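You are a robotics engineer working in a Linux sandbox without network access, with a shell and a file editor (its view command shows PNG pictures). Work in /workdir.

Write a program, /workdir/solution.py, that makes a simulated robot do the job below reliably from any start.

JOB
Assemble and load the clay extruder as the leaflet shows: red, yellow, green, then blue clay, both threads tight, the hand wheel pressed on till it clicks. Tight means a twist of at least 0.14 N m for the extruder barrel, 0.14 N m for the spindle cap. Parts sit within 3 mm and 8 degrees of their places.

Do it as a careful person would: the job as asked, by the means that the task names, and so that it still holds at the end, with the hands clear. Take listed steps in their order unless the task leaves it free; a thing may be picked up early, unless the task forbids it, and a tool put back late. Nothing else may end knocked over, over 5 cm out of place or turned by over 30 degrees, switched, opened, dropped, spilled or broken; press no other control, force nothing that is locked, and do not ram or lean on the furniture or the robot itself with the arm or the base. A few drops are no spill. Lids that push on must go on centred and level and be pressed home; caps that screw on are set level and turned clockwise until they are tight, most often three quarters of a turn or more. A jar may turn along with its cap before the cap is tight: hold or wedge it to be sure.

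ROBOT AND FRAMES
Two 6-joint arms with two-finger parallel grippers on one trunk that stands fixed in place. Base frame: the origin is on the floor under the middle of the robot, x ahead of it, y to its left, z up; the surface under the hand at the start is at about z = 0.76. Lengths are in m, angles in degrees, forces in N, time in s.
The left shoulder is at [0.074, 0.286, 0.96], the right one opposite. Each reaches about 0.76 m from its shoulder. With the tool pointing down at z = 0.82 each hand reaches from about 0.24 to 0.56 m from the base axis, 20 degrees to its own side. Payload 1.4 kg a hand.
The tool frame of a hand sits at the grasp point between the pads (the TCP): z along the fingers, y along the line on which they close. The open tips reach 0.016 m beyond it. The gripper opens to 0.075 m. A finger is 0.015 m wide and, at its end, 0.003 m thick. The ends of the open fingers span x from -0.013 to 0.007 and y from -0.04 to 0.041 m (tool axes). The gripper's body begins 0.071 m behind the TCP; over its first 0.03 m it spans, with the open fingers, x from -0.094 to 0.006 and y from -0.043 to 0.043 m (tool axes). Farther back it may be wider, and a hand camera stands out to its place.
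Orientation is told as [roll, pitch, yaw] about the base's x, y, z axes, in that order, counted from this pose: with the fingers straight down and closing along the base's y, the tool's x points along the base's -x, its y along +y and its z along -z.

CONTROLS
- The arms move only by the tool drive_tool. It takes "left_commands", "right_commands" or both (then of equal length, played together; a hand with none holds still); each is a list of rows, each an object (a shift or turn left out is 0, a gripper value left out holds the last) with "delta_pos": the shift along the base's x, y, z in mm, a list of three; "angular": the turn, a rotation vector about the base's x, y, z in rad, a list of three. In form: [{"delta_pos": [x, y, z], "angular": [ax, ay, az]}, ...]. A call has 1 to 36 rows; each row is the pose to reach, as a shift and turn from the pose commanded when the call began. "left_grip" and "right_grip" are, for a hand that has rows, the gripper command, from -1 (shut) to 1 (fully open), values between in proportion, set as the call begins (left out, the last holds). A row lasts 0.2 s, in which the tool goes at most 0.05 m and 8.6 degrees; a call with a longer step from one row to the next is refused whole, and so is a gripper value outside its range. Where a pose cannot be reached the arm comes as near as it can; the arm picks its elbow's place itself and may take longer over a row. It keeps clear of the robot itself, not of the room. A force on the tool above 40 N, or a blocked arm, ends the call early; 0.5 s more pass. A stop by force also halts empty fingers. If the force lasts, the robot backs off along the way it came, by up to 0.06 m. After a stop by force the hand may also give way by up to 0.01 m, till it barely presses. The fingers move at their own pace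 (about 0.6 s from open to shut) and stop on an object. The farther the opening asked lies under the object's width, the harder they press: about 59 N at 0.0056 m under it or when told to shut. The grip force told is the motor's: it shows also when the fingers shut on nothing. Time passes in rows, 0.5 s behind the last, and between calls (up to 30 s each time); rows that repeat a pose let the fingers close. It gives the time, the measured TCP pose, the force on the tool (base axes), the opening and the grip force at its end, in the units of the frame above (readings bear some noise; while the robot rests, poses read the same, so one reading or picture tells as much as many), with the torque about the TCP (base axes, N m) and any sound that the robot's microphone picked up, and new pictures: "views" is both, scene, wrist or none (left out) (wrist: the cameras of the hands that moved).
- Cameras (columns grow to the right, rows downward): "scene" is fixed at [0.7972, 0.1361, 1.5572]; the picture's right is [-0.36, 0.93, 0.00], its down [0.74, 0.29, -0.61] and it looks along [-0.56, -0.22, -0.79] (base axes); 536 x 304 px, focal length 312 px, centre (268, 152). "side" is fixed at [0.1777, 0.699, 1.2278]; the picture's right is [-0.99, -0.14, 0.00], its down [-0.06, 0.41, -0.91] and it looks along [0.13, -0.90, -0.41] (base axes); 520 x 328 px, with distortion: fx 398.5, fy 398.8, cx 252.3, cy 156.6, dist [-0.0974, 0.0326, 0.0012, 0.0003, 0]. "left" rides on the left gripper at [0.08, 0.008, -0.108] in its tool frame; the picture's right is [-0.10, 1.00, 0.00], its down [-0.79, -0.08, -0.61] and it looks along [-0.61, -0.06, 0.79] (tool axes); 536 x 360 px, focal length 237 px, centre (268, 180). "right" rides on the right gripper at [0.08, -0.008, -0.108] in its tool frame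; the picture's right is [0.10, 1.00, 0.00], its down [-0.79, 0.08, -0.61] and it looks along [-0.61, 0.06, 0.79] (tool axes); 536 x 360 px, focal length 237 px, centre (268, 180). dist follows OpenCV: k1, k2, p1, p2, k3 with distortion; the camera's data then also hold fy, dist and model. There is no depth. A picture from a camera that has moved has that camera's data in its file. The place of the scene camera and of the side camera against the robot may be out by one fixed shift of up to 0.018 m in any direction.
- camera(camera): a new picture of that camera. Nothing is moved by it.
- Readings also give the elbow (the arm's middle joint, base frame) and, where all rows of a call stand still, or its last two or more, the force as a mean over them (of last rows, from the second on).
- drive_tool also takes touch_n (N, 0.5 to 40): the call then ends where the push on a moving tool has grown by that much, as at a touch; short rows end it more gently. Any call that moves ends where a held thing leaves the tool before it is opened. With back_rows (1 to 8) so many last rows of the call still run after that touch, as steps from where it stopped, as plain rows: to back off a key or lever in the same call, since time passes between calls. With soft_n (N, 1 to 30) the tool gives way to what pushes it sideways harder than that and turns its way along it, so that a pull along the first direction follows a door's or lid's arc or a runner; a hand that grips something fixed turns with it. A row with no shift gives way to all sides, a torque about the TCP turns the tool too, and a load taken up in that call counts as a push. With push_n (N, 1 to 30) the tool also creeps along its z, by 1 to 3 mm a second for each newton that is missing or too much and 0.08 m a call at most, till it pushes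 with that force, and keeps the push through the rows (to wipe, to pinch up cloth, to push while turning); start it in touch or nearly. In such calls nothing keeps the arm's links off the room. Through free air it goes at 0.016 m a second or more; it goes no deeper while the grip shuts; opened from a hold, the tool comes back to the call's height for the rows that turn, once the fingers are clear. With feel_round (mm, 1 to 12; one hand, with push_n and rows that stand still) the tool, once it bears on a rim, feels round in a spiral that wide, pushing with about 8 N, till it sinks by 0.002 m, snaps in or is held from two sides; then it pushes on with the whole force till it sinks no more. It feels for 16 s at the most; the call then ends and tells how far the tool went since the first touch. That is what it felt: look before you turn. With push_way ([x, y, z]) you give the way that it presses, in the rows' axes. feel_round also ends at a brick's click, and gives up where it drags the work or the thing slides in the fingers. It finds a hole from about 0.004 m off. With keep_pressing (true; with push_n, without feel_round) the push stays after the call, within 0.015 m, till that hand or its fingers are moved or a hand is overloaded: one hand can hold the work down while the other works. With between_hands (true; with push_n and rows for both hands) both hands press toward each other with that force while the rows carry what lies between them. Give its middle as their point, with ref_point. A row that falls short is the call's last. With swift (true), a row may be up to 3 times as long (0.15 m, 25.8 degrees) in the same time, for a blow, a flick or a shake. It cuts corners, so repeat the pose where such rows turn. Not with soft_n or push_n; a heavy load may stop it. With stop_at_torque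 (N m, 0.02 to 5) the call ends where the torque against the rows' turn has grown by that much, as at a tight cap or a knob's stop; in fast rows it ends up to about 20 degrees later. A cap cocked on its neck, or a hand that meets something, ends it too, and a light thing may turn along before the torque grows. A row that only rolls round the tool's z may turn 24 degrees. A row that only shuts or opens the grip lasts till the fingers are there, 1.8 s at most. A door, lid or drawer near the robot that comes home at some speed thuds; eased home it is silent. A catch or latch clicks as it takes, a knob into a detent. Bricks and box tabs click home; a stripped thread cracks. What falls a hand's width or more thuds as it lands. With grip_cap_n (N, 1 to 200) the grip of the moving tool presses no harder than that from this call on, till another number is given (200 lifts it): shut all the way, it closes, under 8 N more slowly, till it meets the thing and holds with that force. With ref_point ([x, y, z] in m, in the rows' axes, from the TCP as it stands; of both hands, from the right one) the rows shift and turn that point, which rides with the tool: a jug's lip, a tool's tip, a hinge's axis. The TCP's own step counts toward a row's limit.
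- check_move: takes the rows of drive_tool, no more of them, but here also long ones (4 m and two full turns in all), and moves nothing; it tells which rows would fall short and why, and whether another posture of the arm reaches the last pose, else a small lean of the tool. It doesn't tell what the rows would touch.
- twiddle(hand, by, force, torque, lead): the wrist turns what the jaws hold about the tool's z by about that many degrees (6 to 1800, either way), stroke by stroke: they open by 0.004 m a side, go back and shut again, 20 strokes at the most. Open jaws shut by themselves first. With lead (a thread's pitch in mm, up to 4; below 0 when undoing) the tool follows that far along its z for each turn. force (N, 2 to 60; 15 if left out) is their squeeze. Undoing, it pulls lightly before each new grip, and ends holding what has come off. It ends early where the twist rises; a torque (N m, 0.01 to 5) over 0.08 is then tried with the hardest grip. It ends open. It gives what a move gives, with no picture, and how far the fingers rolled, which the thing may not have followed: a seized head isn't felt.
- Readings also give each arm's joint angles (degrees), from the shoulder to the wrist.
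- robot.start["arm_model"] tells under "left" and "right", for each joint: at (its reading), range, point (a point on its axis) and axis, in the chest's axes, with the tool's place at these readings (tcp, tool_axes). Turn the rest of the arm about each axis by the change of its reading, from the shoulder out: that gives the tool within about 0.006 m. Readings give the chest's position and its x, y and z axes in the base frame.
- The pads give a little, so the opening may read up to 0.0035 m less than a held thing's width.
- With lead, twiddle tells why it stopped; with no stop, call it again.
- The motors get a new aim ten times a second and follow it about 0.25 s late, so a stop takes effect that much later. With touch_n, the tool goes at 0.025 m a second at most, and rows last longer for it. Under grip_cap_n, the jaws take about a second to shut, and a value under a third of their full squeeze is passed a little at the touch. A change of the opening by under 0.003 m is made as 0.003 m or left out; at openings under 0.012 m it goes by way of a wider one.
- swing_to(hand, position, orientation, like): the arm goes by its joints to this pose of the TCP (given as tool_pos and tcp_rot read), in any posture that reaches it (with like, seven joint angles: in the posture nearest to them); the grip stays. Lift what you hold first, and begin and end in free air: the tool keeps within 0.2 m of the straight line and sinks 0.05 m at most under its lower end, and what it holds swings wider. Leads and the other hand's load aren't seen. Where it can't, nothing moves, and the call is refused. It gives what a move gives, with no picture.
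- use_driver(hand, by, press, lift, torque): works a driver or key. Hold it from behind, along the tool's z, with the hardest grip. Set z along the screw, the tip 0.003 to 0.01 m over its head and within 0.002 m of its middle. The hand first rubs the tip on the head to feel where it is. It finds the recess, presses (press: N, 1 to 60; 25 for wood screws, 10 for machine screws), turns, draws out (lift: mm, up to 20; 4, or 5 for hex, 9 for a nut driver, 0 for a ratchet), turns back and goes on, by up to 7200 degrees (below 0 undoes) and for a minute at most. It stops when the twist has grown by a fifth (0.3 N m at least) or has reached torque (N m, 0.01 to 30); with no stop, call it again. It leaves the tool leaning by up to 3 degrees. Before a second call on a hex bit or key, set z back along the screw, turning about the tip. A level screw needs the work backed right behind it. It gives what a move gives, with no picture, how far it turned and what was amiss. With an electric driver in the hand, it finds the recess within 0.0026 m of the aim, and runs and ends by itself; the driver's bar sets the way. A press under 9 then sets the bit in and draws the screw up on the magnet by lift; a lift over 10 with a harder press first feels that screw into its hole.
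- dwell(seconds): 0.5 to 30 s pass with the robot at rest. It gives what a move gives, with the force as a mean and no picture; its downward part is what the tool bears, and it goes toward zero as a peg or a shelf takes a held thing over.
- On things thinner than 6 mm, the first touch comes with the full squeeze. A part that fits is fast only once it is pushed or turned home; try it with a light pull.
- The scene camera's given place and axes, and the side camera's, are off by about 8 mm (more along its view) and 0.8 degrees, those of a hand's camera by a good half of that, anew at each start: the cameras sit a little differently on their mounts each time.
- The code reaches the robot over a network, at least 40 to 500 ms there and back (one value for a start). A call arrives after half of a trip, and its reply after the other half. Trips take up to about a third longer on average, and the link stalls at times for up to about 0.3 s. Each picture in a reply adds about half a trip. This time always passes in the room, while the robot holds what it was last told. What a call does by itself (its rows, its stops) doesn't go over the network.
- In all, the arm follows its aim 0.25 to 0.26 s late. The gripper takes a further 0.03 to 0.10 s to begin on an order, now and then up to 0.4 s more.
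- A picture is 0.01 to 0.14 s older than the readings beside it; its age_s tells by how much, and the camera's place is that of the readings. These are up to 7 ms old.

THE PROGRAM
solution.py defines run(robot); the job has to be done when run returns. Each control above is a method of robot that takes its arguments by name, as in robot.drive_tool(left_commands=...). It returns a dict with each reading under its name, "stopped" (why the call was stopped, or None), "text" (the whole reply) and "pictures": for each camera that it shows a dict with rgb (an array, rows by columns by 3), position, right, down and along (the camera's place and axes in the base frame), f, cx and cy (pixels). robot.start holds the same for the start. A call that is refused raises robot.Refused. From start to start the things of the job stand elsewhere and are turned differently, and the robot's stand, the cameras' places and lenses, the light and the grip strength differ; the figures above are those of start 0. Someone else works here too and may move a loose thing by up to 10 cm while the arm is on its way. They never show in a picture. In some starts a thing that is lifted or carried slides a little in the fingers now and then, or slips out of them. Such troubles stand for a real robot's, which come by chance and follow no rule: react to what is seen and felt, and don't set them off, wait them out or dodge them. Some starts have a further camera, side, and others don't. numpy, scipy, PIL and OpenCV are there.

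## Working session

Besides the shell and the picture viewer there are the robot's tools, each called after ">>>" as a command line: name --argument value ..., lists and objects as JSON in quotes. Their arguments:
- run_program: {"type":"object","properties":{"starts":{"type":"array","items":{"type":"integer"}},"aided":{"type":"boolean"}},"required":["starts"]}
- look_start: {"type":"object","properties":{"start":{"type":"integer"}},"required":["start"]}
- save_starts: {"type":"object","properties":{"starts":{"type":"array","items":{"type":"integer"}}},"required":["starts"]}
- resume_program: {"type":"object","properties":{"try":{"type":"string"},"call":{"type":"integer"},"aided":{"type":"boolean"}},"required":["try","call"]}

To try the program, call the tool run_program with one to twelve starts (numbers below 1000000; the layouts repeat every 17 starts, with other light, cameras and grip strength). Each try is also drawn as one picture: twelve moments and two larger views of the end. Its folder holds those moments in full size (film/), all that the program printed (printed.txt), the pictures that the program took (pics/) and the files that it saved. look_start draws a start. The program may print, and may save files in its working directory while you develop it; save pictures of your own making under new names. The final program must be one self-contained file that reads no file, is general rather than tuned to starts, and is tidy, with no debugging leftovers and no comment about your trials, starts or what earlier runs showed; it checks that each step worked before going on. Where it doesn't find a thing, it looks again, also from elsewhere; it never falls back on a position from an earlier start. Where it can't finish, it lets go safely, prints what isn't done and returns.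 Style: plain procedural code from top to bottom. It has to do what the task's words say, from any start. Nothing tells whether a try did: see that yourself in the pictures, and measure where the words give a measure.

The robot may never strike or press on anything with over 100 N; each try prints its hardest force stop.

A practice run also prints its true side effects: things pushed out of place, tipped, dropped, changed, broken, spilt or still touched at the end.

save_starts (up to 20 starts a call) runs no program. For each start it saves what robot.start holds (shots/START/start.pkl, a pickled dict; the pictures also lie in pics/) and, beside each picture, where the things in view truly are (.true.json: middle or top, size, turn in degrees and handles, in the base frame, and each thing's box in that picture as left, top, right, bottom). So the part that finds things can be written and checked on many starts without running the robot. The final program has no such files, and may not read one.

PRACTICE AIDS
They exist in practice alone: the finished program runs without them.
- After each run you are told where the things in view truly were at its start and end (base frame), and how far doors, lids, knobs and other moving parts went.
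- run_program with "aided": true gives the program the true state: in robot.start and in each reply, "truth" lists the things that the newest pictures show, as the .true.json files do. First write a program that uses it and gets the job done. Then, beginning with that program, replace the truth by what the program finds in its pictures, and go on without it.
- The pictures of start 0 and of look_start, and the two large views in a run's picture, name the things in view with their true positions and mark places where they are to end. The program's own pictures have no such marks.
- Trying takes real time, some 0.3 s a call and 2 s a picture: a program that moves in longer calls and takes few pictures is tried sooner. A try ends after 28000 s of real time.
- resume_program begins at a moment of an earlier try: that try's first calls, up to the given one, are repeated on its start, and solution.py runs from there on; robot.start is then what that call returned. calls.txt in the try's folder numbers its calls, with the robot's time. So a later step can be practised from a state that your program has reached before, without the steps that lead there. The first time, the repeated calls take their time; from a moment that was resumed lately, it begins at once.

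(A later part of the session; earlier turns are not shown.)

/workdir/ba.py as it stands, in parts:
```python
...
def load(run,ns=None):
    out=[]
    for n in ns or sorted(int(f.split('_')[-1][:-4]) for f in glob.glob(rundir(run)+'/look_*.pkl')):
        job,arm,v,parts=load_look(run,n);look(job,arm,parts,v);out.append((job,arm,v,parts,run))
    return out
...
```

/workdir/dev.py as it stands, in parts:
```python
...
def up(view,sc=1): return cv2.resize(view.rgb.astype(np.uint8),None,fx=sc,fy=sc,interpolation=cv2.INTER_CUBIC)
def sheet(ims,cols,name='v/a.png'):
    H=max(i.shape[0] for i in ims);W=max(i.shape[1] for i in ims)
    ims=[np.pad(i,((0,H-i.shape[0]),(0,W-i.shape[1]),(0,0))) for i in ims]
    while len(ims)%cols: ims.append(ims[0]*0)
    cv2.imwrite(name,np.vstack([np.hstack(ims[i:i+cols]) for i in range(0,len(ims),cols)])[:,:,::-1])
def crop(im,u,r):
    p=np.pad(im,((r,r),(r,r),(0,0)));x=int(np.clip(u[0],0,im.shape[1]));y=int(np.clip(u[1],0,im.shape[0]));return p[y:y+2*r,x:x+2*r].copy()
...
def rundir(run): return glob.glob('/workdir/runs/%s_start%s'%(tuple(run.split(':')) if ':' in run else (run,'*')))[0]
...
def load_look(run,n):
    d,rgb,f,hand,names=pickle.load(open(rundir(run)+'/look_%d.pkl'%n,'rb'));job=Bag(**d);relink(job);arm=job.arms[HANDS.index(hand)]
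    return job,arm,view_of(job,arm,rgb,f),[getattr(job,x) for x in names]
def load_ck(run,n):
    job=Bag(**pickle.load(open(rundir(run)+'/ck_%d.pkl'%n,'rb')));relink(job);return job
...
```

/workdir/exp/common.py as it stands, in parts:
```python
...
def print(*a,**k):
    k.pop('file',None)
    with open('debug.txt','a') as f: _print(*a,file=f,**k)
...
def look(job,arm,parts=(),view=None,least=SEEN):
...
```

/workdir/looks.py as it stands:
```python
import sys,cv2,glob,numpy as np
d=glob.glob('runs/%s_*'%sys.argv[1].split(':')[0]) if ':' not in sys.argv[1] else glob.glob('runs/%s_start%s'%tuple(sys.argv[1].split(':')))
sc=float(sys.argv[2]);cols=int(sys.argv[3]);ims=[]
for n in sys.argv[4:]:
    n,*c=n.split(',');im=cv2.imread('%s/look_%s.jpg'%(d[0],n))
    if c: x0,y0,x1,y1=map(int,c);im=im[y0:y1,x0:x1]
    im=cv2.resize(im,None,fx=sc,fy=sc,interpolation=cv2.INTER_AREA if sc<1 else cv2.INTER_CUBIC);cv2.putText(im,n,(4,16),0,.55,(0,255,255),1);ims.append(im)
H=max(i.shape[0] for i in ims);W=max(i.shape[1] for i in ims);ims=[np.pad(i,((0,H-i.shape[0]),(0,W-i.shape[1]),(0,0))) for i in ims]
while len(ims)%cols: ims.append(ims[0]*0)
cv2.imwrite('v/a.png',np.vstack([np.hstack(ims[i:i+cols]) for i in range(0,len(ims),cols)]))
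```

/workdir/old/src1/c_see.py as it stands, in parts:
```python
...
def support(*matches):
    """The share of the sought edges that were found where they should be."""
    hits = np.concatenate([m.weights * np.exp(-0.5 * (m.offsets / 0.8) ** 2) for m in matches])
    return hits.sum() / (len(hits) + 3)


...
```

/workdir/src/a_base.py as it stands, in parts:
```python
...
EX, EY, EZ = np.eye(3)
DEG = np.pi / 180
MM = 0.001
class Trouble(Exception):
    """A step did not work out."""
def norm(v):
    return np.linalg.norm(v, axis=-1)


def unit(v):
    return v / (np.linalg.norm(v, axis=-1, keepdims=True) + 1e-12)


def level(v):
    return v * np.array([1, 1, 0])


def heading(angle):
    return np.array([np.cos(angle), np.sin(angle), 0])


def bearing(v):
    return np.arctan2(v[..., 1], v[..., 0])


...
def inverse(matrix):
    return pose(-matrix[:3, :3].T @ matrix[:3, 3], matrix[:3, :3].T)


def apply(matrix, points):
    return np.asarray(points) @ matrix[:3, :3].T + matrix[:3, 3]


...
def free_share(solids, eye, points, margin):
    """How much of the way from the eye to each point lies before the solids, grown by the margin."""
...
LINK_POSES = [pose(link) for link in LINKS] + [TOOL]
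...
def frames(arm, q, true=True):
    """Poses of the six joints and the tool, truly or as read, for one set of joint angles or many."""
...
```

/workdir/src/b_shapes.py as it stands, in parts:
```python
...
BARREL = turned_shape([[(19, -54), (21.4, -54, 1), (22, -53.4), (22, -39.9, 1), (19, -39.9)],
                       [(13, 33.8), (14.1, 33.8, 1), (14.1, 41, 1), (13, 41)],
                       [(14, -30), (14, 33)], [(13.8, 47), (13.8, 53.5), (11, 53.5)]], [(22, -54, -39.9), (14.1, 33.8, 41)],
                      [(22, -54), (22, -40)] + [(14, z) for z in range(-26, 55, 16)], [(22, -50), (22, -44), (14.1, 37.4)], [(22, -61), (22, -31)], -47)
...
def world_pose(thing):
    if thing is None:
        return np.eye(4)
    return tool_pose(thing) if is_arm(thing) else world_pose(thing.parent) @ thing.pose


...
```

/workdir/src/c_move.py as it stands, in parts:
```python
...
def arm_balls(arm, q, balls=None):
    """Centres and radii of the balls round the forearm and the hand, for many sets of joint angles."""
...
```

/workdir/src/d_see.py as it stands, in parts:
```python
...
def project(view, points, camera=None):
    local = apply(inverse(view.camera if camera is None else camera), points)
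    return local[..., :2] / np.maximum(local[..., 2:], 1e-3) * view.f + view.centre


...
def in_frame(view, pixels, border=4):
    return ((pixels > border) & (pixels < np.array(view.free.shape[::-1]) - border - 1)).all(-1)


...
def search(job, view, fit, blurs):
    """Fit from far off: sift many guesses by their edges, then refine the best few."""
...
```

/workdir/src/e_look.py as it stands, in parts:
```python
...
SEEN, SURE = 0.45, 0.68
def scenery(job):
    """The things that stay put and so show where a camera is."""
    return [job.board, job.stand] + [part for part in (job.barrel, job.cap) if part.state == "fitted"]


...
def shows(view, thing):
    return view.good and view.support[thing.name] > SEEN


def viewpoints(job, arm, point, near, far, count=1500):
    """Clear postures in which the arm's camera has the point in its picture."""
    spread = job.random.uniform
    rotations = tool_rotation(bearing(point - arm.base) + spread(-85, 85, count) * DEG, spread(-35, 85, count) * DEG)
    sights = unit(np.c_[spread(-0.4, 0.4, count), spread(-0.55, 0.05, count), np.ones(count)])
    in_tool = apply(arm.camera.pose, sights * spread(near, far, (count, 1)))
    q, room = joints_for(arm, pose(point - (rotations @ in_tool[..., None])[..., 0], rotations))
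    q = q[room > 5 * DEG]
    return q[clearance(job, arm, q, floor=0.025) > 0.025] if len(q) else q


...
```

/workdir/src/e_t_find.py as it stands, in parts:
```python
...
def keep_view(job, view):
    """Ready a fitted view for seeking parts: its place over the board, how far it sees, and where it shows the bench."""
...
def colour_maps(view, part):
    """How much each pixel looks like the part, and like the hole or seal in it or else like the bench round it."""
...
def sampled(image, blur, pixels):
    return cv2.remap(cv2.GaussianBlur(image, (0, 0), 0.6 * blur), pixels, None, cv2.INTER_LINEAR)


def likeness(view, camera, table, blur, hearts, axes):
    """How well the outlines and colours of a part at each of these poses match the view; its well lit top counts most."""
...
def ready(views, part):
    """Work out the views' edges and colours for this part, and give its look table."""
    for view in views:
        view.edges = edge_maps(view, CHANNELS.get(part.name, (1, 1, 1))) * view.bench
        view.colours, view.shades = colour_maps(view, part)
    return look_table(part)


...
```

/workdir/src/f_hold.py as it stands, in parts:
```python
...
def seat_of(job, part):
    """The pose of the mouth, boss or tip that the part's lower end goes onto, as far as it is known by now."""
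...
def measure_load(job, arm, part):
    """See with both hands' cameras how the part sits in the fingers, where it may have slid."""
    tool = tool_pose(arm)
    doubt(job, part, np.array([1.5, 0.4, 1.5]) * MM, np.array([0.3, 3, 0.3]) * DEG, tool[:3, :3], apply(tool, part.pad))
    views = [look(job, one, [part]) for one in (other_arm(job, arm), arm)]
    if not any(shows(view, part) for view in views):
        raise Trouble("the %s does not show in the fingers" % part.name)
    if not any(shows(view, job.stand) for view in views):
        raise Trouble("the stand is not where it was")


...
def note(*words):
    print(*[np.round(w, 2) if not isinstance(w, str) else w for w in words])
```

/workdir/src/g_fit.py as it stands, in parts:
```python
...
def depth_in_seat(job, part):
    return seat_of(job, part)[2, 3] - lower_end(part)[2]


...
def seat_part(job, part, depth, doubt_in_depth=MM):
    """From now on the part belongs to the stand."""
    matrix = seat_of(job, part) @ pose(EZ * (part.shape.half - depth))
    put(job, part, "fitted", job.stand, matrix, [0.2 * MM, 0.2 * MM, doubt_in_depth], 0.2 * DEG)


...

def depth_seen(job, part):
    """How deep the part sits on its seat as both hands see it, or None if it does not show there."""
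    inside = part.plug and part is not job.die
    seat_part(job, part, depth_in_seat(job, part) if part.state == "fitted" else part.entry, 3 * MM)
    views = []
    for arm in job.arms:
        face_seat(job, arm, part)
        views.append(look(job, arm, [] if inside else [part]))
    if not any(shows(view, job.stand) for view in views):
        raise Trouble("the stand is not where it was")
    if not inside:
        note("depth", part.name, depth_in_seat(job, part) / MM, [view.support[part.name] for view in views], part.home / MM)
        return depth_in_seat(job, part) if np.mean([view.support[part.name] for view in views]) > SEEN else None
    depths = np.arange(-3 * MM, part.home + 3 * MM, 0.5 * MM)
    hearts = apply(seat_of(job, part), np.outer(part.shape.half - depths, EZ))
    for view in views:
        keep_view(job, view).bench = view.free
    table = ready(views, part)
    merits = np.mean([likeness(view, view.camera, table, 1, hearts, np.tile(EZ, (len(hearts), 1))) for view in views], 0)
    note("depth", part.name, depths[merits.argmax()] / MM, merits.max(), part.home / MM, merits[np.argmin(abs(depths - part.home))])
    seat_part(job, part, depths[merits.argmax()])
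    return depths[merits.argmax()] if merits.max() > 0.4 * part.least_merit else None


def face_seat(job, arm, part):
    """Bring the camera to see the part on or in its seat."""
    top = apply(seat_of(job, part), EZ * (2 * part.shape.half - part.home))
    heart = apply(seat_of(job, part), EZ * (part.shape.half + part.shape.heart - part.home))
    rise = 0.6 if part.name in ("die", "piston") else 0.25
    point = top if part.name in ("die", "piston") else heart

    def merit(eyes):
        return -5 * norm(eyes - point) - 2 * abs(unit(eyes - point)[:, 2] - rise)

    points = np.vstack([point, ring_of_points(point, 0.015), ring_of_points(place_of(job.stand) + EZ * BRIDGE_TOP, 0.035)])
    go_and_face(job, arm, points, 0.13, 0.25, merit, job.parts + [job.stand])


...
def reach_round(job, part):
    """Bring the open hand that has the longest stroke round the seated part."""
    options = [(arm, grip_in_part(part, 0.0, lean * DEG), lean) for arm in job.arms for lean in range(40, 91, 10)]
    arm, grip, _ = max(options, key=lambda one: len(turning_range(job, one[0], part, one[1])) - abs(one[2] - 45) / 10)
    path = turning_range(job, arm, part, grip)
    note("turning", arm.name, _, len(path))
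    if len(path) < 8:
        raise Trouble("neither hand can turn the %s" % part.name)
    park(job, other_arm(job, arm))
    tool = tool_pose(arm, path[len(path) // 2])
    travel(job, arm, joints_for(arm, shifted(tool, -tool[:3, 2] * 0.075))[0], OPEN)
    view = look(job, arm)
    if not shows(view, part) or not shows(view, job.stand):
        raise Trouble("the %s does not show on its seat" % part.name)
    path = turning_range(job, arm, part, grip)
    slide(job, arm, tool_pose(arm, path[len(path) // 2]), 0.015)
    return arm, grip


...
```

>>> run_program --starts '[10]' --aided true

```text
start 10: the program ran to its end; ended at 70 s after 189 calls; force stops 0; side effects: none; picture: runs/038_start10/film.png
truly, at the start (base frame, m): brass die middle [0.332, -0.037, 0.774], turned 174.0 degrees; clay pellet middle [0.436, -0.088, 0.778], turned 75.0 degrees; clay pellet middle [0.342, 0.085, 0.778], turned 78.0 degrees; clay pellet middle [0.303, 0.038, 0.778], turned 2.0 degrees; clay pellet middle [0.335, 0.146, 0.778], turned -7.0 degrees; piston middle [0.362, 0.293, 0.776], turned 60.0 degrees; extruder barrel middle [0.416, 0.244, 0.788], turned 92.0 degrees; spindle cap middle [0.512, -0.156, 0.783], turned 75.0 degrees; hand wheel middle [0.351, -0.278, 0.782], turned -65.0 degrees; extruder board middle [0.42, 0.01, 0.764], turned -90.0 degrees; extruder stand middle [0.47, 0.01, 0.799], turned -90.0 degrees; extruder leaflet middle [0.7, -0.003, 0.893], turned -86.0 degrees
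truly, at the end (base frame, m): brass die middle [0.332, -0.037, 0.774], turned 174.0 degrees; clay pellet middle [0.436, -0.088, 0.778], turned 75.0 degrees; clay pellet middle [0.342, 0.085, 0.778], turned 78.0 degrees; clay pellet middle [0.303, 0.038, 0.778], turned 2.0 degrees; clay pellet middle [0.335, 0.146, 0.778], turned -7.0 degrees; piston middle [0.362, 0.293, 0.776], turned 60.0 degrees; extruder barrel middle [0.416, 0.244, 0.788], turned 92.0 degrees; spindle cap middle [0.512, -0.156, 0.783], turned 75.0 degrees; hand wheel middle [0.351, -0.278, 0.782], turned -65.0 degrees; extruder board middle [0.42, 0.01, 0.764], turned -90.0 degrees; extruder stand middle [0.47, 0.01, 0.799], turned -90.0 degrees; extruder leaflet middle [0.7, -0.003, 0.893], turned -86.0 degrees
```

```bash
cd /workdir && head -c 1800 runs/038_start10/debug.txt
```

```text
every row is in reach
every row is in reach
every row is in reach
every row is in reach
left hand would fall short: row 28, 29, 30, 31, 32, 33, 34, 35, 36 (row 28: the arm would meet the other arm; short by 0.011 m and 1.0 degrees; another posture of the arm reaches the last pose)
every row is in reach
```

```bash
cd /workdir && cat > t45.py <<'E'
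from dev import *
import re
from scipy.optimize import minimize
out,bl,br,ml,mr=pickle.load(open('runs/038_start10/probe.pkl','rb'))
job=load_ck('037:10',24);L,R=job.arms
for a in job.arms: a.flaws[:]=0;a.links=LINK_POSES;a.opening=.075
S=[];free=[]
for Q,qr,t in out:
    m=re.search(r'\(row (\d+): the arm would meet the other arm',t)
    if m and int(m[1])>6: S.append(((Q[int(m[1])-1]+Q[int(m[1])-2])/2,qr))
    elif t.startswith('every'): free+=[(q,qr) for q in Q[5::3]]
    elif not m: print(t[:150])
print(len(S),len(free))
def gap(q,qr):
    ca,ra=arm_balls(L,q);cb,rb=arm_balls(R,qr);g=norm(ca[0][:,None]-cb[0])-ra[:,None]-rb;return g.min(),np.unravel_index(g.argmin(),g.shape)
G=np.array([gap(*s)[0] for s in S]);print('boundary gaps',np.percentile(G,[0,10,50,90,100]));print('free gaps',np.percentile([gap(*s)[0] for s in free],[0,1,10,50]))
for s in sorted(S,key=lambda s:-gap(*s)[0])[:8]: g=gap(*s);print(round(g[0],3),[int(i) for i in g[1]],(s[0]/DEG).round(),(s[1]/DEG).round())
def chains(X): return frames(L,np.array([x[0] for x in X]),False),frames(R,np.array([x[1] for x in X]),False)
CS,CF=chains(S),chains(free)
def model(p,C):
    B=p[:-1].reshape(-1,3);res=[]
    for ch in C:
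        pts=np.c_[B[:,0],0*B[:,0],B[:,1]]@ch[6][:,:3,:3].transpose(0,2,1)+ch[6][:,None,:3,3]
        fore=ch[2][:,None,:3,3]+(ch[3][:,None,:3,3]-ch[2][:,None,:3,3])*np.linspace(0,1,5)[:,None]
        res.append(np.concatenate([pts,fore],1))
    r=np.r_[B[:,2],[p[-1]]*5]
    return (norm(res[0][:,:,None]-res[1][:,None])-r[:,None]-r).min((1,2))
def cost(p): return np.sqrt(model(p,CS)**2+1e-6).sum()+.3*np.maximum(-model(p,CF),0).sum()
best=None
for k in range(6):
    p0=np.r_[(np.array([[0,0,.03],[-.02,-.04,.05],[-.044,-.09,.07],[-.044,-.17,.06],[.08,-.11,.04]])+np.random.default_rng(k).normal(size=(5,3))*.008).ravel(),.06]
    r=minimize(cost,p0,method='Powell',options=dict(maxfev=8000))
    if best is None or r.fun<best.fun: best=r
print(best.fun/len(S),best.x[:-1].reshape(-1,3).round(3),best.x[-1],np.percentile(model(best.x,CS),[0,10,50,90,100]),model(best.x,CF).min())
E
OMP_NUM_THREADS=1 python t45.py
```

```text
113 737
boundary gaps [-0.0419 -0.03   -0.0194  0.0001  0.0374]
free gaps [-0.0341 -0.0288 -0.0134  0.0607]
0.037 [18, 33] [-34.  23.  -9. -23.  51.  58.] [ 37.  22.  -6. -45.  -1.  -2.]
0.037 [5, 33] [-34.  18.  -2. -35.  46.  42.] [ 37.  22.  -6. -45.  -1.  -2.]
0.029 [44, 31] [-49.  34. -29. -16.  49.  61.] [ 25.  21. -16.  -6.   0. -16.]
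0.01 [44, 33] [-35.  22. -21. -15.  33.  45.] [ 37.  22.  -6. -45.  -1.  -2.]
0.007 [44, 31] [-38.  17.   3. -41.  38.  45.] [ 37.  22.  -6. -45.  -1.  -2.]
0.007 [43, 33] [-44.  13.  -6. -23.  40.  53.] [ 37.  22.  -6. -45.  -1.  -2.]
0.006 [36, 15] [-55.   8.   4. -79.  33.   8.] [  34.    4.   48. -132.   -4.   -0.]
0.006 [39, 33] [-41.  25. -25. -43.   1.   1.] [ 25.  21. -16.  -6.   0. -16.]
0.011457682049903418 [[-0.008 -0.03   0.022]
 [ 2.571  2.004 -0.132]
 [ 2.54   3.973 -0.107]
 [-0.043 -0.14   0.059]
 [ 2.637  2.228 -2.012]] 0.0838146105961147 [-0.0296 -0.0154  0.0006  0.0223  0.0416] -0.03029048760470909
```

```bash
cd /workdir && cat > t46.py <<'E'
exec(open('t45.py').read().split('def chains')[0].replace("for s in sorted","for s in [] and sorted"))
S2=sorted(S,key=lambda s:-gap(*s)[0])[:7]+[(np.array([-41,41,-10,-29,18,78])*DEG,np.array([16,25,31,-125,33,20])*DEG)]
for q,qr in S2:
    a,b=frames(L,q,False),frames(R,qr,False)
    print(round(gap(q,qr)[0],3),'R in L tool: tcp',(apply(inverse(a[6]),b[6][:3,3])/MM).round(),'palm',(apply(inverse(a[6]),apply(b[6],[-.044,0,-.09]))/MM).round(),'wrist',(apply(inverse(a[6]),b[3][:3,3])/MM).round(),'| L in R: tcp',(apply(inverse(b[6]),a[6][:3,3])/MM).round(),'palm',(apply(inverse(b[6]),apply(a[6],[-.044,0,-.09]))/MM).round(),'wrist',(apply(inverse(b[6]),a[3][:3,3])/MM).round())
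for Q,qr,t in out:
    if 'other arm' in t and any(np.allclose(Q[i]+Q[i-1],2*s[0]) for s in S2[:3] for i in range(1,36)): print(t)
E
OMP_NUM_THREADS=1 python t46.py
```

```text
113 737
boundary gaps [-0.0419 -0.03   -0.0194  0.0001  0.0374]
free gaps [-0.0341 -0.0288 -0.0134  0.0607]
0.037 R in L tool: tcp [  80. -157. -112.] palm [  10. -130. -178.] wrist [ -39.  -95. -316.] | L in R: tcp [-133.  156.   38.] palm [-141.  131.  -59.] wrist [-145.  128. -194.]
0.037 R in L tool: tcp [  47. -171.  -90.] palm [ -19. -142. -159.] wrist [ -66. -118. -300.] | L in R: tcp [-126.  149.   41.] palm [-134.  128.  -57.] wrist [-134.  146. -194.]
0.029 R in L tool: tcp [  65. -145. -120.] palm [ -31. -135. -148.] wrist [-141. -103. -245.] | L in R: tcp [-100.  173.   -0.] palm [-67. 146. -91.] wrist [  -7.  135. -213.]
0.01 R in L tool: tcp [  62. -164.   -1.] palm [  11. -145.  -85.] wrist [  -6. -140. -235.] | L in R: tcp [-114.  132.  -12.] palm [-144.  117. -106.] wrist [-164.  134. -248.]
0.007 R in L tool: tcp [  21. -140.  -49.] palm [ -42. -125. -126.] wrist [ -79. -127. -272.] | L in R: tcp [-77. 121.  43.] palm [-97. 114. -55.] wrist [-106.  146. -194.]
0.007 R in L tool: tcp [  26. -150.   25.] palm [ -36. -135.  -52.] wrist [ -74. -136. -197.] | L in R: tcp [-68. 135. -31.] palm [ -87.  128. -129.] wrist [-101.  154. -268.]
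0.006 R in L tool: tcp [107.   4.  70.] palm [ 63. -53.   1.] wrist [  58. -169.  -94.] | L in R: tcp [-116.   15.  -52.] palm [-177.   66. -113.] wrist [-221.  189. -175.]
0.06 R in L tool: tcp [ -69. -177.  -73.] palm [ -21. -180. -160.] wrist [  94. -167. -246.] | L in R: tcp [ 41. 198.  21.] palm [-54. 171.   3.] wrist [-184.  148.  -64.]
left hand would fall short: row 14, 15, 16, 17, 18, 19, 20, 21, 22, 23, 24, 25, 26, 27, 28, 29, 30, 31, 32, 33, 34, 35, 36 (row 14: the arm would meet the other arm; short by 0.004 m and 1.0 degrees; another posture of the arm reaches the last pose)
left hand would fall short: row 19, 20, 21, 22, 23, 24, 25, 26, 27, 28, 29, 30, 31, 32, 33, 34, 35, 36 (row 19: the arm would meet the other arm; short by 0.007 m and 1.0 degrees; no clear posture reaches the last pose from here; it does with the tool turned by [5.0, -22.0, -20.0] degrees about the base axes)
left hand would fall short: row 22, 23, 24, 25, 26, 27, 28, 29, 30, 31, 32, 33, 34, 35, 36 (row 22: the arm would meet the other arm; short by 0.005 m and 1.0 degrees; another posture of the arm reaches the last pose)
```

```bash
cd /workdir && grep "^survey\|^close" runs/037_start4/debug.txt | head -30; grep "  look" runs/037_start4/debug.txt | head -11 | cut -c1-100; python looks.py 037:4 0.4 4 6 8 10 12 14 16 18 20 22 24 2>&1 | tail -1; ls runs/037_start4/look_*.jpg | sed 's/.*look_//' | sort -n | head -12 | tr '\n' ' '
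```

```text
survey red 0.5 [345.57  69.77 768.96] 0.37
survey green 0.49 [447.76 -23.48 777.98] 0.47
survey blue 0.58 [ 465.43 -133.73  777.93] 179.79
survey cap 0.26 [370.88 -69.04 779.1 ] 115.07
survey wheel 0.17 [ 377.45 -253.43  782.1 ] 0.46
survey barrel 0.16 [458.89 124.33 787.75] 94.57
survey yellow 0.33 [453.53  23.3  778.33] 90.21
survey die 0.12 [ 448.51 -252.99  779.61] 89.87
survey piston 0.27 [602.55 221.48 776.01] 179.96
close wheel 0.21 [ 0.17 -0.54 -0.05] 0.24
close die 0.09 [0.62 4.07 0.  ] 89.84
close wheel 0.16 [-0.05  0.24  0.02] 0.35
close die 0.09 [-0.16  2.26  0.04] 90.46
close wheel 0.16 [-0.18 -0.15 -0.02] 0.26
close die 0.09 [-0.15 -0.31  0.04] 89.59
survey red 0.49 [346.79  69.13 768.96] 179.65
survey green 0.55 [448.17 -23.72 777.9 ] 179.99
survey blue 0.64 [ 465.65 -133.58  777.97] 0.43
survey cap 0.3 [370.89 -69.54 779.18] 114.88
survey wheel 0.25 [ 377.18 -253.27  782.1 ] 0.46
survey barrel 0.15 [459.61 122.26 787.69] 95.04
survey yellow 0.47 [ 450.8  -248.64  777.94] 0.27
survey die 0.46 [453.94  23.32 774.59] 0.47
survey piston 0.28 [604.83 221.51 776.03] 0.16
close green 0.56 [0.19 0.1  0.07] 179.54
close barrel 0.27 [-0.08  0.66 -0.04] 94.7
close die 0.61 [ 0.19  0.36 -0.05] 0.22
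closed die 20.9 21.1 6
close red 0.42 [-1.18  0.73  0.35] 89.98
close barrel 0.15 [ 0.09 -0.54  0.05] 95.05
  look 5 left {'mat': 0.88, 'stand': 0.91} [-1.1  7.   1.1  0.6  0.1 -2.8] [] 0.1s
  look 7 left {'mat': 0.92, 'stand': 0.92} [ 1.8  6.1  0.8  0.6  0.1 -0.6] [] 0.0s
  look 9 left {'mat': 0.96, 'stand': 0.92} [-0.1 -0.7 -0.1  0.  -0.3  0.1] [] 0.0s
  look 11 left {'mat': 0.9, 'stand': 0.93} [-0.3  3.1 -1.3  0.7 -0.2 -0.3] [] 0.0s
  look 13 left {'mat': 0.89, 'stand': 0.9} [ 1.1 -0.3  0.5 -0.1 -0.1  0.1] [] 0.1s
  look 16 right {'mat': 0.93, 'stand': 0.84} [-9.  10.3  3.   1.4  2.4 -5.1] [] 0.7s
  look 18 right {'mat': 0.93, 'stand': 0.86} [-1.8  4.2  0.6  0.   0.4 -0.5] [] 0.1s
  look 20 right {'mat': 0.95, 'stand': 0.89} [-0.9  2.3  0.3 -0.1 -0.2  0.1] [] 0.1s
  look 22 right {'mat': 0.94, 'stand': 0.77} [-1.1 -0.3 -1.1  0.1 -0.2 -0.1] [] 0.1s
  look 24 right {'mat': 0.95, 'stand': 0.83} [-1.3  0.9 -1.  -0.1  0.2 -0. ] [] 0.1s
  look 26 right {'mat': 0.92, 'stand': 0.6} [-0.6  0.9 -0.1 -0.2  0.2  0.2] [] 0.7s

5.jpg 7.jpg 9.jpg 11.jpg 13.jpg 16.jpg 18.jpg 20.jpg 22.jpg 24.jpg 26.jpg 28.jpg 
```

```bash
cd /workdir && for s in 1 10 13; do grep -B5 "^depth \(blue\|piston\)" runs/037_start$s/debug.txt | grep "look\|depth" | awk '{printf "%s %s %s | ", $1,$2,$3} END{print ""}' | cut -c1-400; done; cat > t47.py <<'E'
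from dev import *
r=int(sys.argv[1]);sc=int(sys.argv[2]);cols=int(sys.argv[3]);ims=[]
for x in sys.argv[4:]:
    run,n=x.rsplit(':',1)
    job,arm,view,parts=load_look(run,int(n))
    look(job,arm,parts,view)
    im=up(view,sc)
    u=project(view,apply(world_pose(job.stand),EZ*.125))*sc
    c=crop(im,u,r*sc)[::-1,::-1].copy();cv2.putText(c,x,(4,16),0,.55,(255,0,255),1);ims.append(c)
sheet(ims,cols)
E
```

```text
look 287 left | look 291 left | look 293 right | depth blue 33.0 | look 295 left | look 297 left | look 298 right | depth blue 33.0 | look 299 left | look 301 right | depth blue 33.0 | look 303 left | look 305 left | look 306 right | depth blue 33.5 | look 307 left | look 308 right | depth blue 33.5 | look 345 left | look 349 left | look 351 right | depth piston 16.5 | 
look 291 left | look 295 left | look 297 right | depth blue 33.5 | look 350 left | look 354 left | look 356 right | depth piston 17.0 | 
look 304 right | look 307 left | look 309 right | depth blue 36.0 | look 311 left | look 313 left | look 314 right | depth blue 36.0 | look 417 left | look 419 left | look 421 right | depth blue 33.5 | look 422 left | look 423 right | depth blue 33.5 | look 446 left | look 450 left | look 452 right | depth piston 16.5 | 
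```

```bash
cd /workdir && python t47.py 70 2 6 037:1:291 037:1:293 037:10:295 037:10:297 037:13:307 037:13:309 037:1:349 037:1:351 037:10:354 037:10:356 037:13:450 037:13:452
```

```text
(no output)
```

View /workdir/v/a.png

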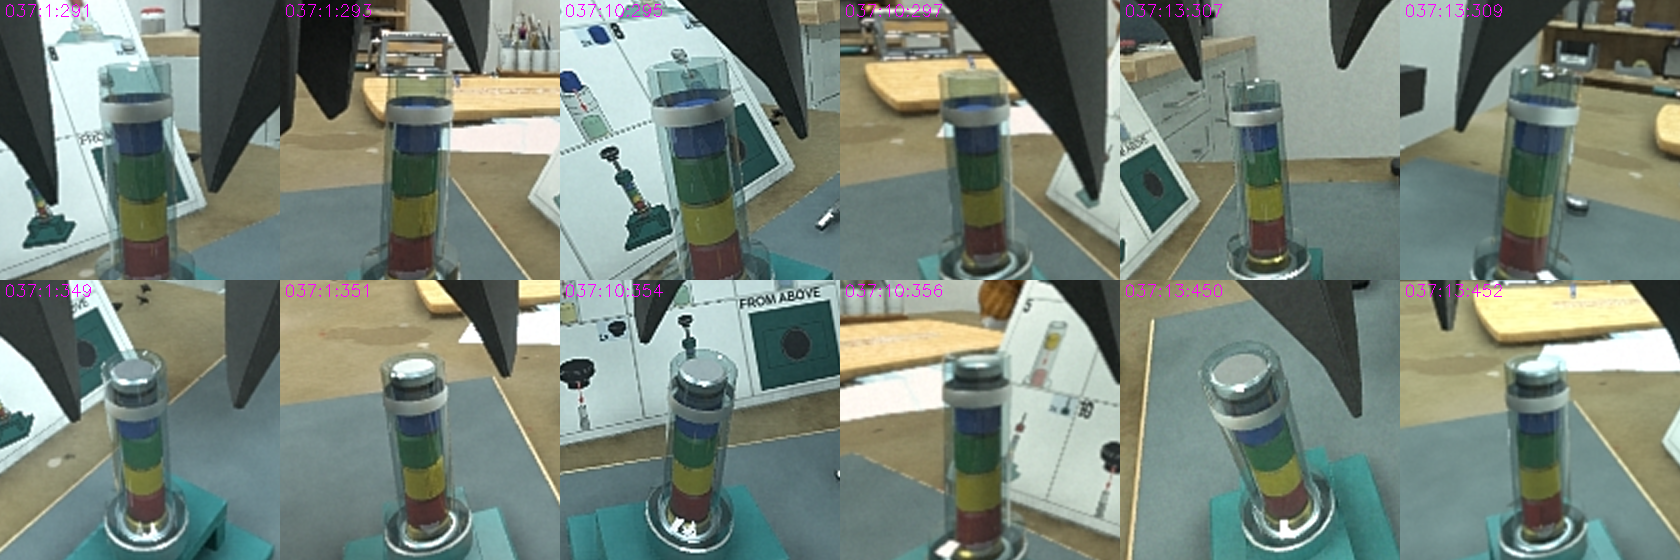

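```bash
cd /workdir && python - <<'E'
def sub(f,a,b,c=1):
    s=open(f).read();assert a in s,(f,a);open(f,'w').write(s.replace(a,b) if c==0 else s.replace(a,b,c))
f='src/g_fit.py'
s=open(f).read()
a=s.index('def depth_seen(');b=s.index('def face_seat(')
s=s[:a]+'''def depth_by_colour(job, views, part):
    """How deep the clay shows in the barrel, and how much of it has its colour there."""
    mouth, depths = seat_of(job, part)[:3, 3], np.arange(-22, part.home / MM + 4) * MM
    colour, count = np.zeros((2, len(depths)))
    for view in views:
        eye, colours = view.camera[:3, 3], colour_maps(view, part)[0]
        for angle in bearing(eye - mouth) + np.array([-30, 0, 30]) * DEG:
            points = mouth + 9 * MM * heading(angle) - np.outer(depths, EZ)
            pixels = project(view, points)
            seen = in_frame(view, pixels) & (free_share(BARREL.solids, *(apply(inverse(world_pose(job.barrel)), p) for p in (eye, points)), 0) == 1)
            colour += seen * sampled(colours, 1, np.float32(pixels[None]))[0]
            count += seen
    colour, count = (np.convolve(row, np.ones(17), "valid") for row in (colour, count))
    best = np.argmax(colour - 0.4 * count + 100 * depths[16:])
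    return depths[16 + best] + MM, colour[best] / (count[best] + 5)


def depth_by_outline(job, views, part):
    """How deep the piston shows in the barrel, and how well."""
    depths = np.arange(-3 * MM, part.home + 2 * MM, 0.5 * MM)
    hearts, table = apply(seat_of(job, part), np.outer(part.shape.half - depths, EZ)), ready(views, part)
    merits = np.mean([likeness(view, view.camera, table, 1, hearts, np.tile(EZ, (len(hearts), 1))) for view in views], 0)
    return depths[merits.argmax()], merits.max() / 0.2


def depth_seen(job, part):
    """How deep the part sits on its seat as both hands see it, or None if it does not show there."""
    inside = part.plug and part is not job.die
    seat_part(job, part, depth_in_seat(job, part) if part.state == "fitted" else part.entry, 2 * MM)
    views = []
    for arm in job.arms:
        face_seat(job, arm, part)
        views.append(keep_view(job, look(job, arm, [] if inside else [part])))
        views[-1].bench = views[-1].free
    if not any(shows_stand(job, view) for view in views):
        raise Trouble("the stand is not where it was")
    if inside:
        depth, share = (depth_by_outline if part is job.piston else depth_by_colour)(job, views, part)
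        seat_part(job, part, depth)
    else:
        depth, share = depth_in_seat(job, part), np.mean([view.support[part.name] for view in views])
    note("depth", part.name, depth / MM, part.home / MM, share)
    return depth if share > SEEN else None


'''+s[b:]
open(f,'w').write(s)
sub('src/e_look.py','''def viewpoints(''','''def shows_stand(job, view):
    return any(shows(view, thing) for thing in scenery(job)[1:])


def viewpoints(''')
sub('src/f_hold.py','shows(view, job.stand)','shows_stand(job, view)')
sub('src/g_fit.py','''    view = look(job, arm)
    if not shows(view, part) or not shows(view, job.stand):''','''    if not shows(look(job, arm), part):''')
sub('src/f_hold.py',"np.round(w, 2) if not isinstance(w, str) else w","np.round(w, 2) if not isinstance(w, (str, bool)) else w")
E
cat > t48.py <<'E'
from dev import *
import re
for run in ('037:1','037:10','037:13'):
    T=open(rundir(run)+'/debug.txt').read().split('\n');looks=[]
    for l in T:
        if l.startswith('  look'): looks.append(int(l.split()[1]))
        m=re.match(r'depth (red|yellow|green|blue|piston)',l)
        if m:
            views=[]
            for n in looks[-2:]:
                job,arm,view,parts=load_look(run,n);v=keep_view(job,look(job,arm,parts,view));v.bench=v.free;views.append(v)
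            i=[p.name for p in job.parts].index(m[1]);res=[]
            for part in job.parts[i:i+2]+[job.piston]:
                if part.plug: d,s=(depth_by_outline if part is job.piston else depth_by_colour)(job,views,part);res.append('%s %.1f/%.0f %.2f'%(part.name,d/MM,part.home/MM,s))
            print(run,looks[-1],' | '.join(res))
E
OMP_NUM_THREADS=1 python t48.py
```

```text
037:1 201 red 84.0/88 0.20 | yellow 30.0/70 0.00 | piston 12.5/16 0.31
037:1 231 yellow 67.0/70 0.32 | green 30.0/52 0.00 | piston 0.5/16 0.42
037:1 260 green 50.0/52 0.65 | blue 30.0/34 0.00 | piston 1.0/16 0.32
037:1 293 blue 33.0/34 0.55 | piston -2.5/16 0.63 | piston -2.5/16 0.63
037:1 298 blue 33.0/34 0.64 | piston -3.0/16 0.48 | piston -3.0/16 0.48
037:1 301 blue 34.0/34 0.62 | piston 4.5/16 0.32 | piston 4.5/16 0.32
037:1 306 blue 34.0/34 0.61 | piston 16.0/16 0.33 | piston 16.0/16 0.33
037:1 308 blue 33.0/34 0.62 | piston 17.5/16 0.30 | piston 17.5/16 0.30
037:1 351 piston 16.5/16 0.93 | piston 16.5/16 0.93
037:10 202 red 85.0/88 0.15 | yellow 30.0/70 0.00 | piston 12.5/16 0.35
037:10 233 yellow 30.0/70 0.00 | green 30.0/52 0.00 | piston 13.5/16 0.33
037:10 261 green 50.0/52 0.63 | blue 30.0/34 0.00 | piston -3.0/16 0.31
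037:10 297 blue 33.0/34 0.43 | piston 15.5/16 0.89 | piston 15.5/16 0.89
037:10 356 piston 17.0/16 0.94 | piston 17.0/16 0.94
037:13 193 red 29.0/88 0.00 | yellow 29.0/70 0.00 | piston 12.5/16 0.34
037:13 239 yellow 67.0/70 0.16 | green 30.0/52 0.00 | piston 14.0/16 0.35
037:13 274 green 51.0/52 0.76 | blue 30.0/34 0.00 | piston 14.0/16 0.05
037:13 309 blue 33.0/34 0.41 | piston 10.5/16 0.24 | piston 10.5/16 0.24
037:13 314 blue 33.0/34 0.46 | piston 14.5/16 0.41 | piston 14.5/16 0.41
037:13 421 blue 33.0/34 0.46 | piston 15.0/16 0.63 | piston 15.0/16 0.63
037:13 423 blue 33.0/34 0.45 | piston 15.0/16 0.66 | piston 15.0/16 0.66
037:13 452 piston 16.5/16 0.95 | piston 16.5/16 0.95
```

```bash
cd /workdir && cat > t49.py <<'E'
from dev import *
import re
for run in ('037:1','037:10','037:13'):
    T=open(rundir(run)+'/debug.txt').read().split('\n');looks=[]
    for l in T:
        if l.startswith('  look'): looks.append(int(l.split()[1]))
        m=re.match(r'depth (green|blue|piston)',l)
        if m:
            for n in looks[-2:]:
                job,arm,view,parts=load_look(run,n);v=look(job,arm,parts,view)
                hsv=cv2.cvtColor(cv2.GaussianBlur(v.rgb,(0,0),1),cv2.COLOR_RGB2HSV);mouth=seat_of(job,job.red)[:3,3];eye=v.camera[:3,3]
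                px=project(v,mouth+9*MM*unit(level(eye-mouth))-np.outer([79,61,43,29,9,4],EZ)*MM).round().astype(int).clip(0,[535,359])
                s=' '.join('%3d/%.2f/%3d'%tuple(hsv[y,x]) for x,y in px)
                seat_part(job,job.piston,16.5*MM,1*MM);v=look(job,arm,[job.piston],view)
                print(run,n,m[1][:2],s,'sup %.2f d %.1f rise %.2f'%(v.support['piston'],depth_in_seat(job,job.piston)/MM,unit(eye-mouth)[2]))
E
OMP_NUM_THREADS=1 python t49.py
```

```text
037:1 258 gr   0/0.31/ 77  64/0.54/107 145/0.44/ 76 174/0.30/117 177/0.26/130 175/0.28/135 sup 0.62 d 16.3 rise 0.10
037:1 260 gr   4/0.35/ 66  57/0.57/ 97 135/0.32/ 73 104/0.19/107 114/0.09/ 67 135/0.10/ 71 sup 0.75 d 19.1 rise 0.02
037:1 291 bl   0/0.30/ 79  66/0.44/108 145/0.41/ 72 214/0.47/ 74 181/0.26/173 179/0.26/178 sup 0.63 d 16.1 rise 0.08
037:1 293 bl   5/0.34/ 63  60/0.53/ 85 124/0.32/ 62 216/0.38/ 74  81/0.18/140  70/0.22/160 sup 0.46 d 15.8 rise 0.13
037:1 297 bl   1/0.32/ 85  65/0.49/119 142/0.41/ 86 216/0.55/ 96 178/0.26/146 177/0.28/148 sup 0.38 d 16.5 rise 0.08
037:1 298 bl   6/0.35/ 62  60/0.53/ 83 127/0.33/ 61 214/0.37/ 74  81/0.18/141  71/0.25/156 sup 0.57 d 15.4 rise 0.13
037:1 299 bl 359/0.32/ 80  66/0.50/112 142/0.41/ 83 216/0.54/ 92 177/0.27/136 176/0.27/142 sup 0.40 d 16.5 rise 0.08
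037:1 301 bl   4/0.35/ 63  60/0.53/ 87 124/0.33/ 64 216/0.39/ 77  95/0.14/107  77/0.20/123 sup 0.46 d 17.9 rise 0.12
037:1 305 bl 359/0.32/ 78  65/0.52/107 143/0.45/ 76 213/0.48/ 88 193/0.34/ 98 180/0.27/159 sup 0.40 d 16.5 rise 0.13
037:1 306 bl   4/0.32/ 62  59/0.52/ 89 126/0.32/ 64 215/0.38/ 78  79/0.20/128  85/0.20/117 sup 0.50 d 17.0 rise 0.12
037:1 307 bl   1/0.33/ 75  63/0.52/101 143/0.44/ 73 214/0.50/ 83 192/0.33/ 94 179/0.26/146 sup 0.41 d 16.5 rise 0.13
037:1 308 bl   5/0.33/ 65  59/0.52/ 92 125/0.32/ 66 216/0.39/ 78  79/0.21/129  91/0.19/124 sup 0.47 d 15.9 rise 0.12
037:1 349 pi 359/0.29/ 86  65/0.50/121 149/0.45/ 89 214/0.51/100 181/0.21/ 93 187/0.20/176 sup 0.76 d 16.8 rise 0.52
037:1 351 pi   3/0.35/ 73  60/0.52/ 95 143/0.42/ 71 213/0.47/ 77 133/0.12/ 60 182/0.18/152 sup 0.78 d 16.5 rise 0.39
037:10 260 gr   5/0.27/ 66  67/0.49/ 87 147/0.40/ 67 178/0.29/147 180/0.24/ 88 175/0.25/ 31 sup 0.41 d 16.5 rise 0.05
037:10 261 gr   8/0.33/ 59  63/0.53/ 82 137/0.32/ 69 125/0.17/ 75  89/0.19/122 168/0.17/ 93 sup 0.66 d 15.8 rise 0.10
037:10 295 bl  10/0.31/ 77  68/0.46/100 145/0.41/ 69 212/0.47/ 81 200/0.38/ 79 178/0.24/116 sup 0.50 d 17.6 rise 0.15
037:10 297 bl   7/0.35/ 62  62/0.52/ 82 134/0.37/ 60 212/0.36/ 71 151/0.15/ 79  73/0.26/155 sup 0.39 d 16.5 rise 0.17
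037:10 354 pi   1/0.29/ 69  66/0.53/102 149/0.47/ 75 213/0.53/ 85 180/0.23/ 61 184/0.14/143 sup 0.73 d 16.5 rise 0.57
037:10 356 pi   5/0.34/ 70  61/0.53/ 96 140/0.41/ 70 215/0.41/ 74 157/0.15/ 62 160/0.08/152 sup 0.62 d 16.4 rise 0.20
037:13 272 gr   5/0.37/ 73  64/0.60/102 140/0.45/ 70 166/0.27/124 167/0.22/156 169/0.24/ 27 sup 0.63 d 16.1 rise -0.03
037:13 274 gr   6/0.33/ 72  69/0.46/109 145/0.35/ 87 109/0.17/180 172/0.26/161 173/0.24/163 sup 0.65 d 17.5 rise -0.01
037:13 307 bl   6/0.35/ 76  63/0.53/115 133/0.39/ 80 215/0.48/ 97 172/0.23/ 97 161/0.22/107 sup 0.50 d 18.3 rise 0.12
037:13 309 bl   5/0.31/ 65  67/0.52/ 94 134/0.39/ 71 212/0.44/ 79 151/0.20/103 131/0.17/ 79 sup 0.52 d 18.8 rise 0.10
037:13 313 bl   4/0.35/ 76  63/0.57/112 140/0.48/ 61 214/0.59/ 87 174/0.26/111 167/0.25/149 sup 0.52 d 15.0 rise 0.11
037:13 314 bl   7/0.30/ 65  67/0.51/ 93 133/0.39/ 71 211/0.44/ 82 180/0.21/ 67 164/0.17/ 66 sup 0.51 d 15.7 rise 0.10
037:13 419 bl   6/0.37/ 79  62/0.59/114 143/0.50/ 72 215/0.48/ 80 167/0.22/152 164/0.24/169 sup 0.54 d 15.7 rise 0.09
037:13 421 bl   7/0.35/ 68  66/0.54/ 96 138/0.44/ 71 212/0.50/ 81 198/0.35/ 80 168/0.22/128 sup 0.57 d 19.4 rise 0.18
037:13 422 bl   6/0.36/ 80  62/0.58/119 143/0.49/ 77 213/0.47/ 84 167/0.22/164 164/0.23/177 sup 0.53 d 15.1 rise 0.09
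037:13 423 bl   6/0.35/ 72  66/0.53/101 139/0.43/ 75 212/0.49/ 87 197/0.35/ 85 166/0.25/128 sup 0.42 d 16.5 rise 0.18
037:13 450 pi   9/0.26/ 86  64/0.55/131 142/0.42/ 94 213/0.49/103 168/0.22/ 74 177/0.13/178 sup 0.73 d 16.8 rise 0.61
037:13 452 pi   5/0.34/ 70  67/0.52/103 146/0.46/ 73 211/0.51/ 81 148/0.18/ 66 177/0.20/162 sup 0.77 d 16.5 rise 0.32
```

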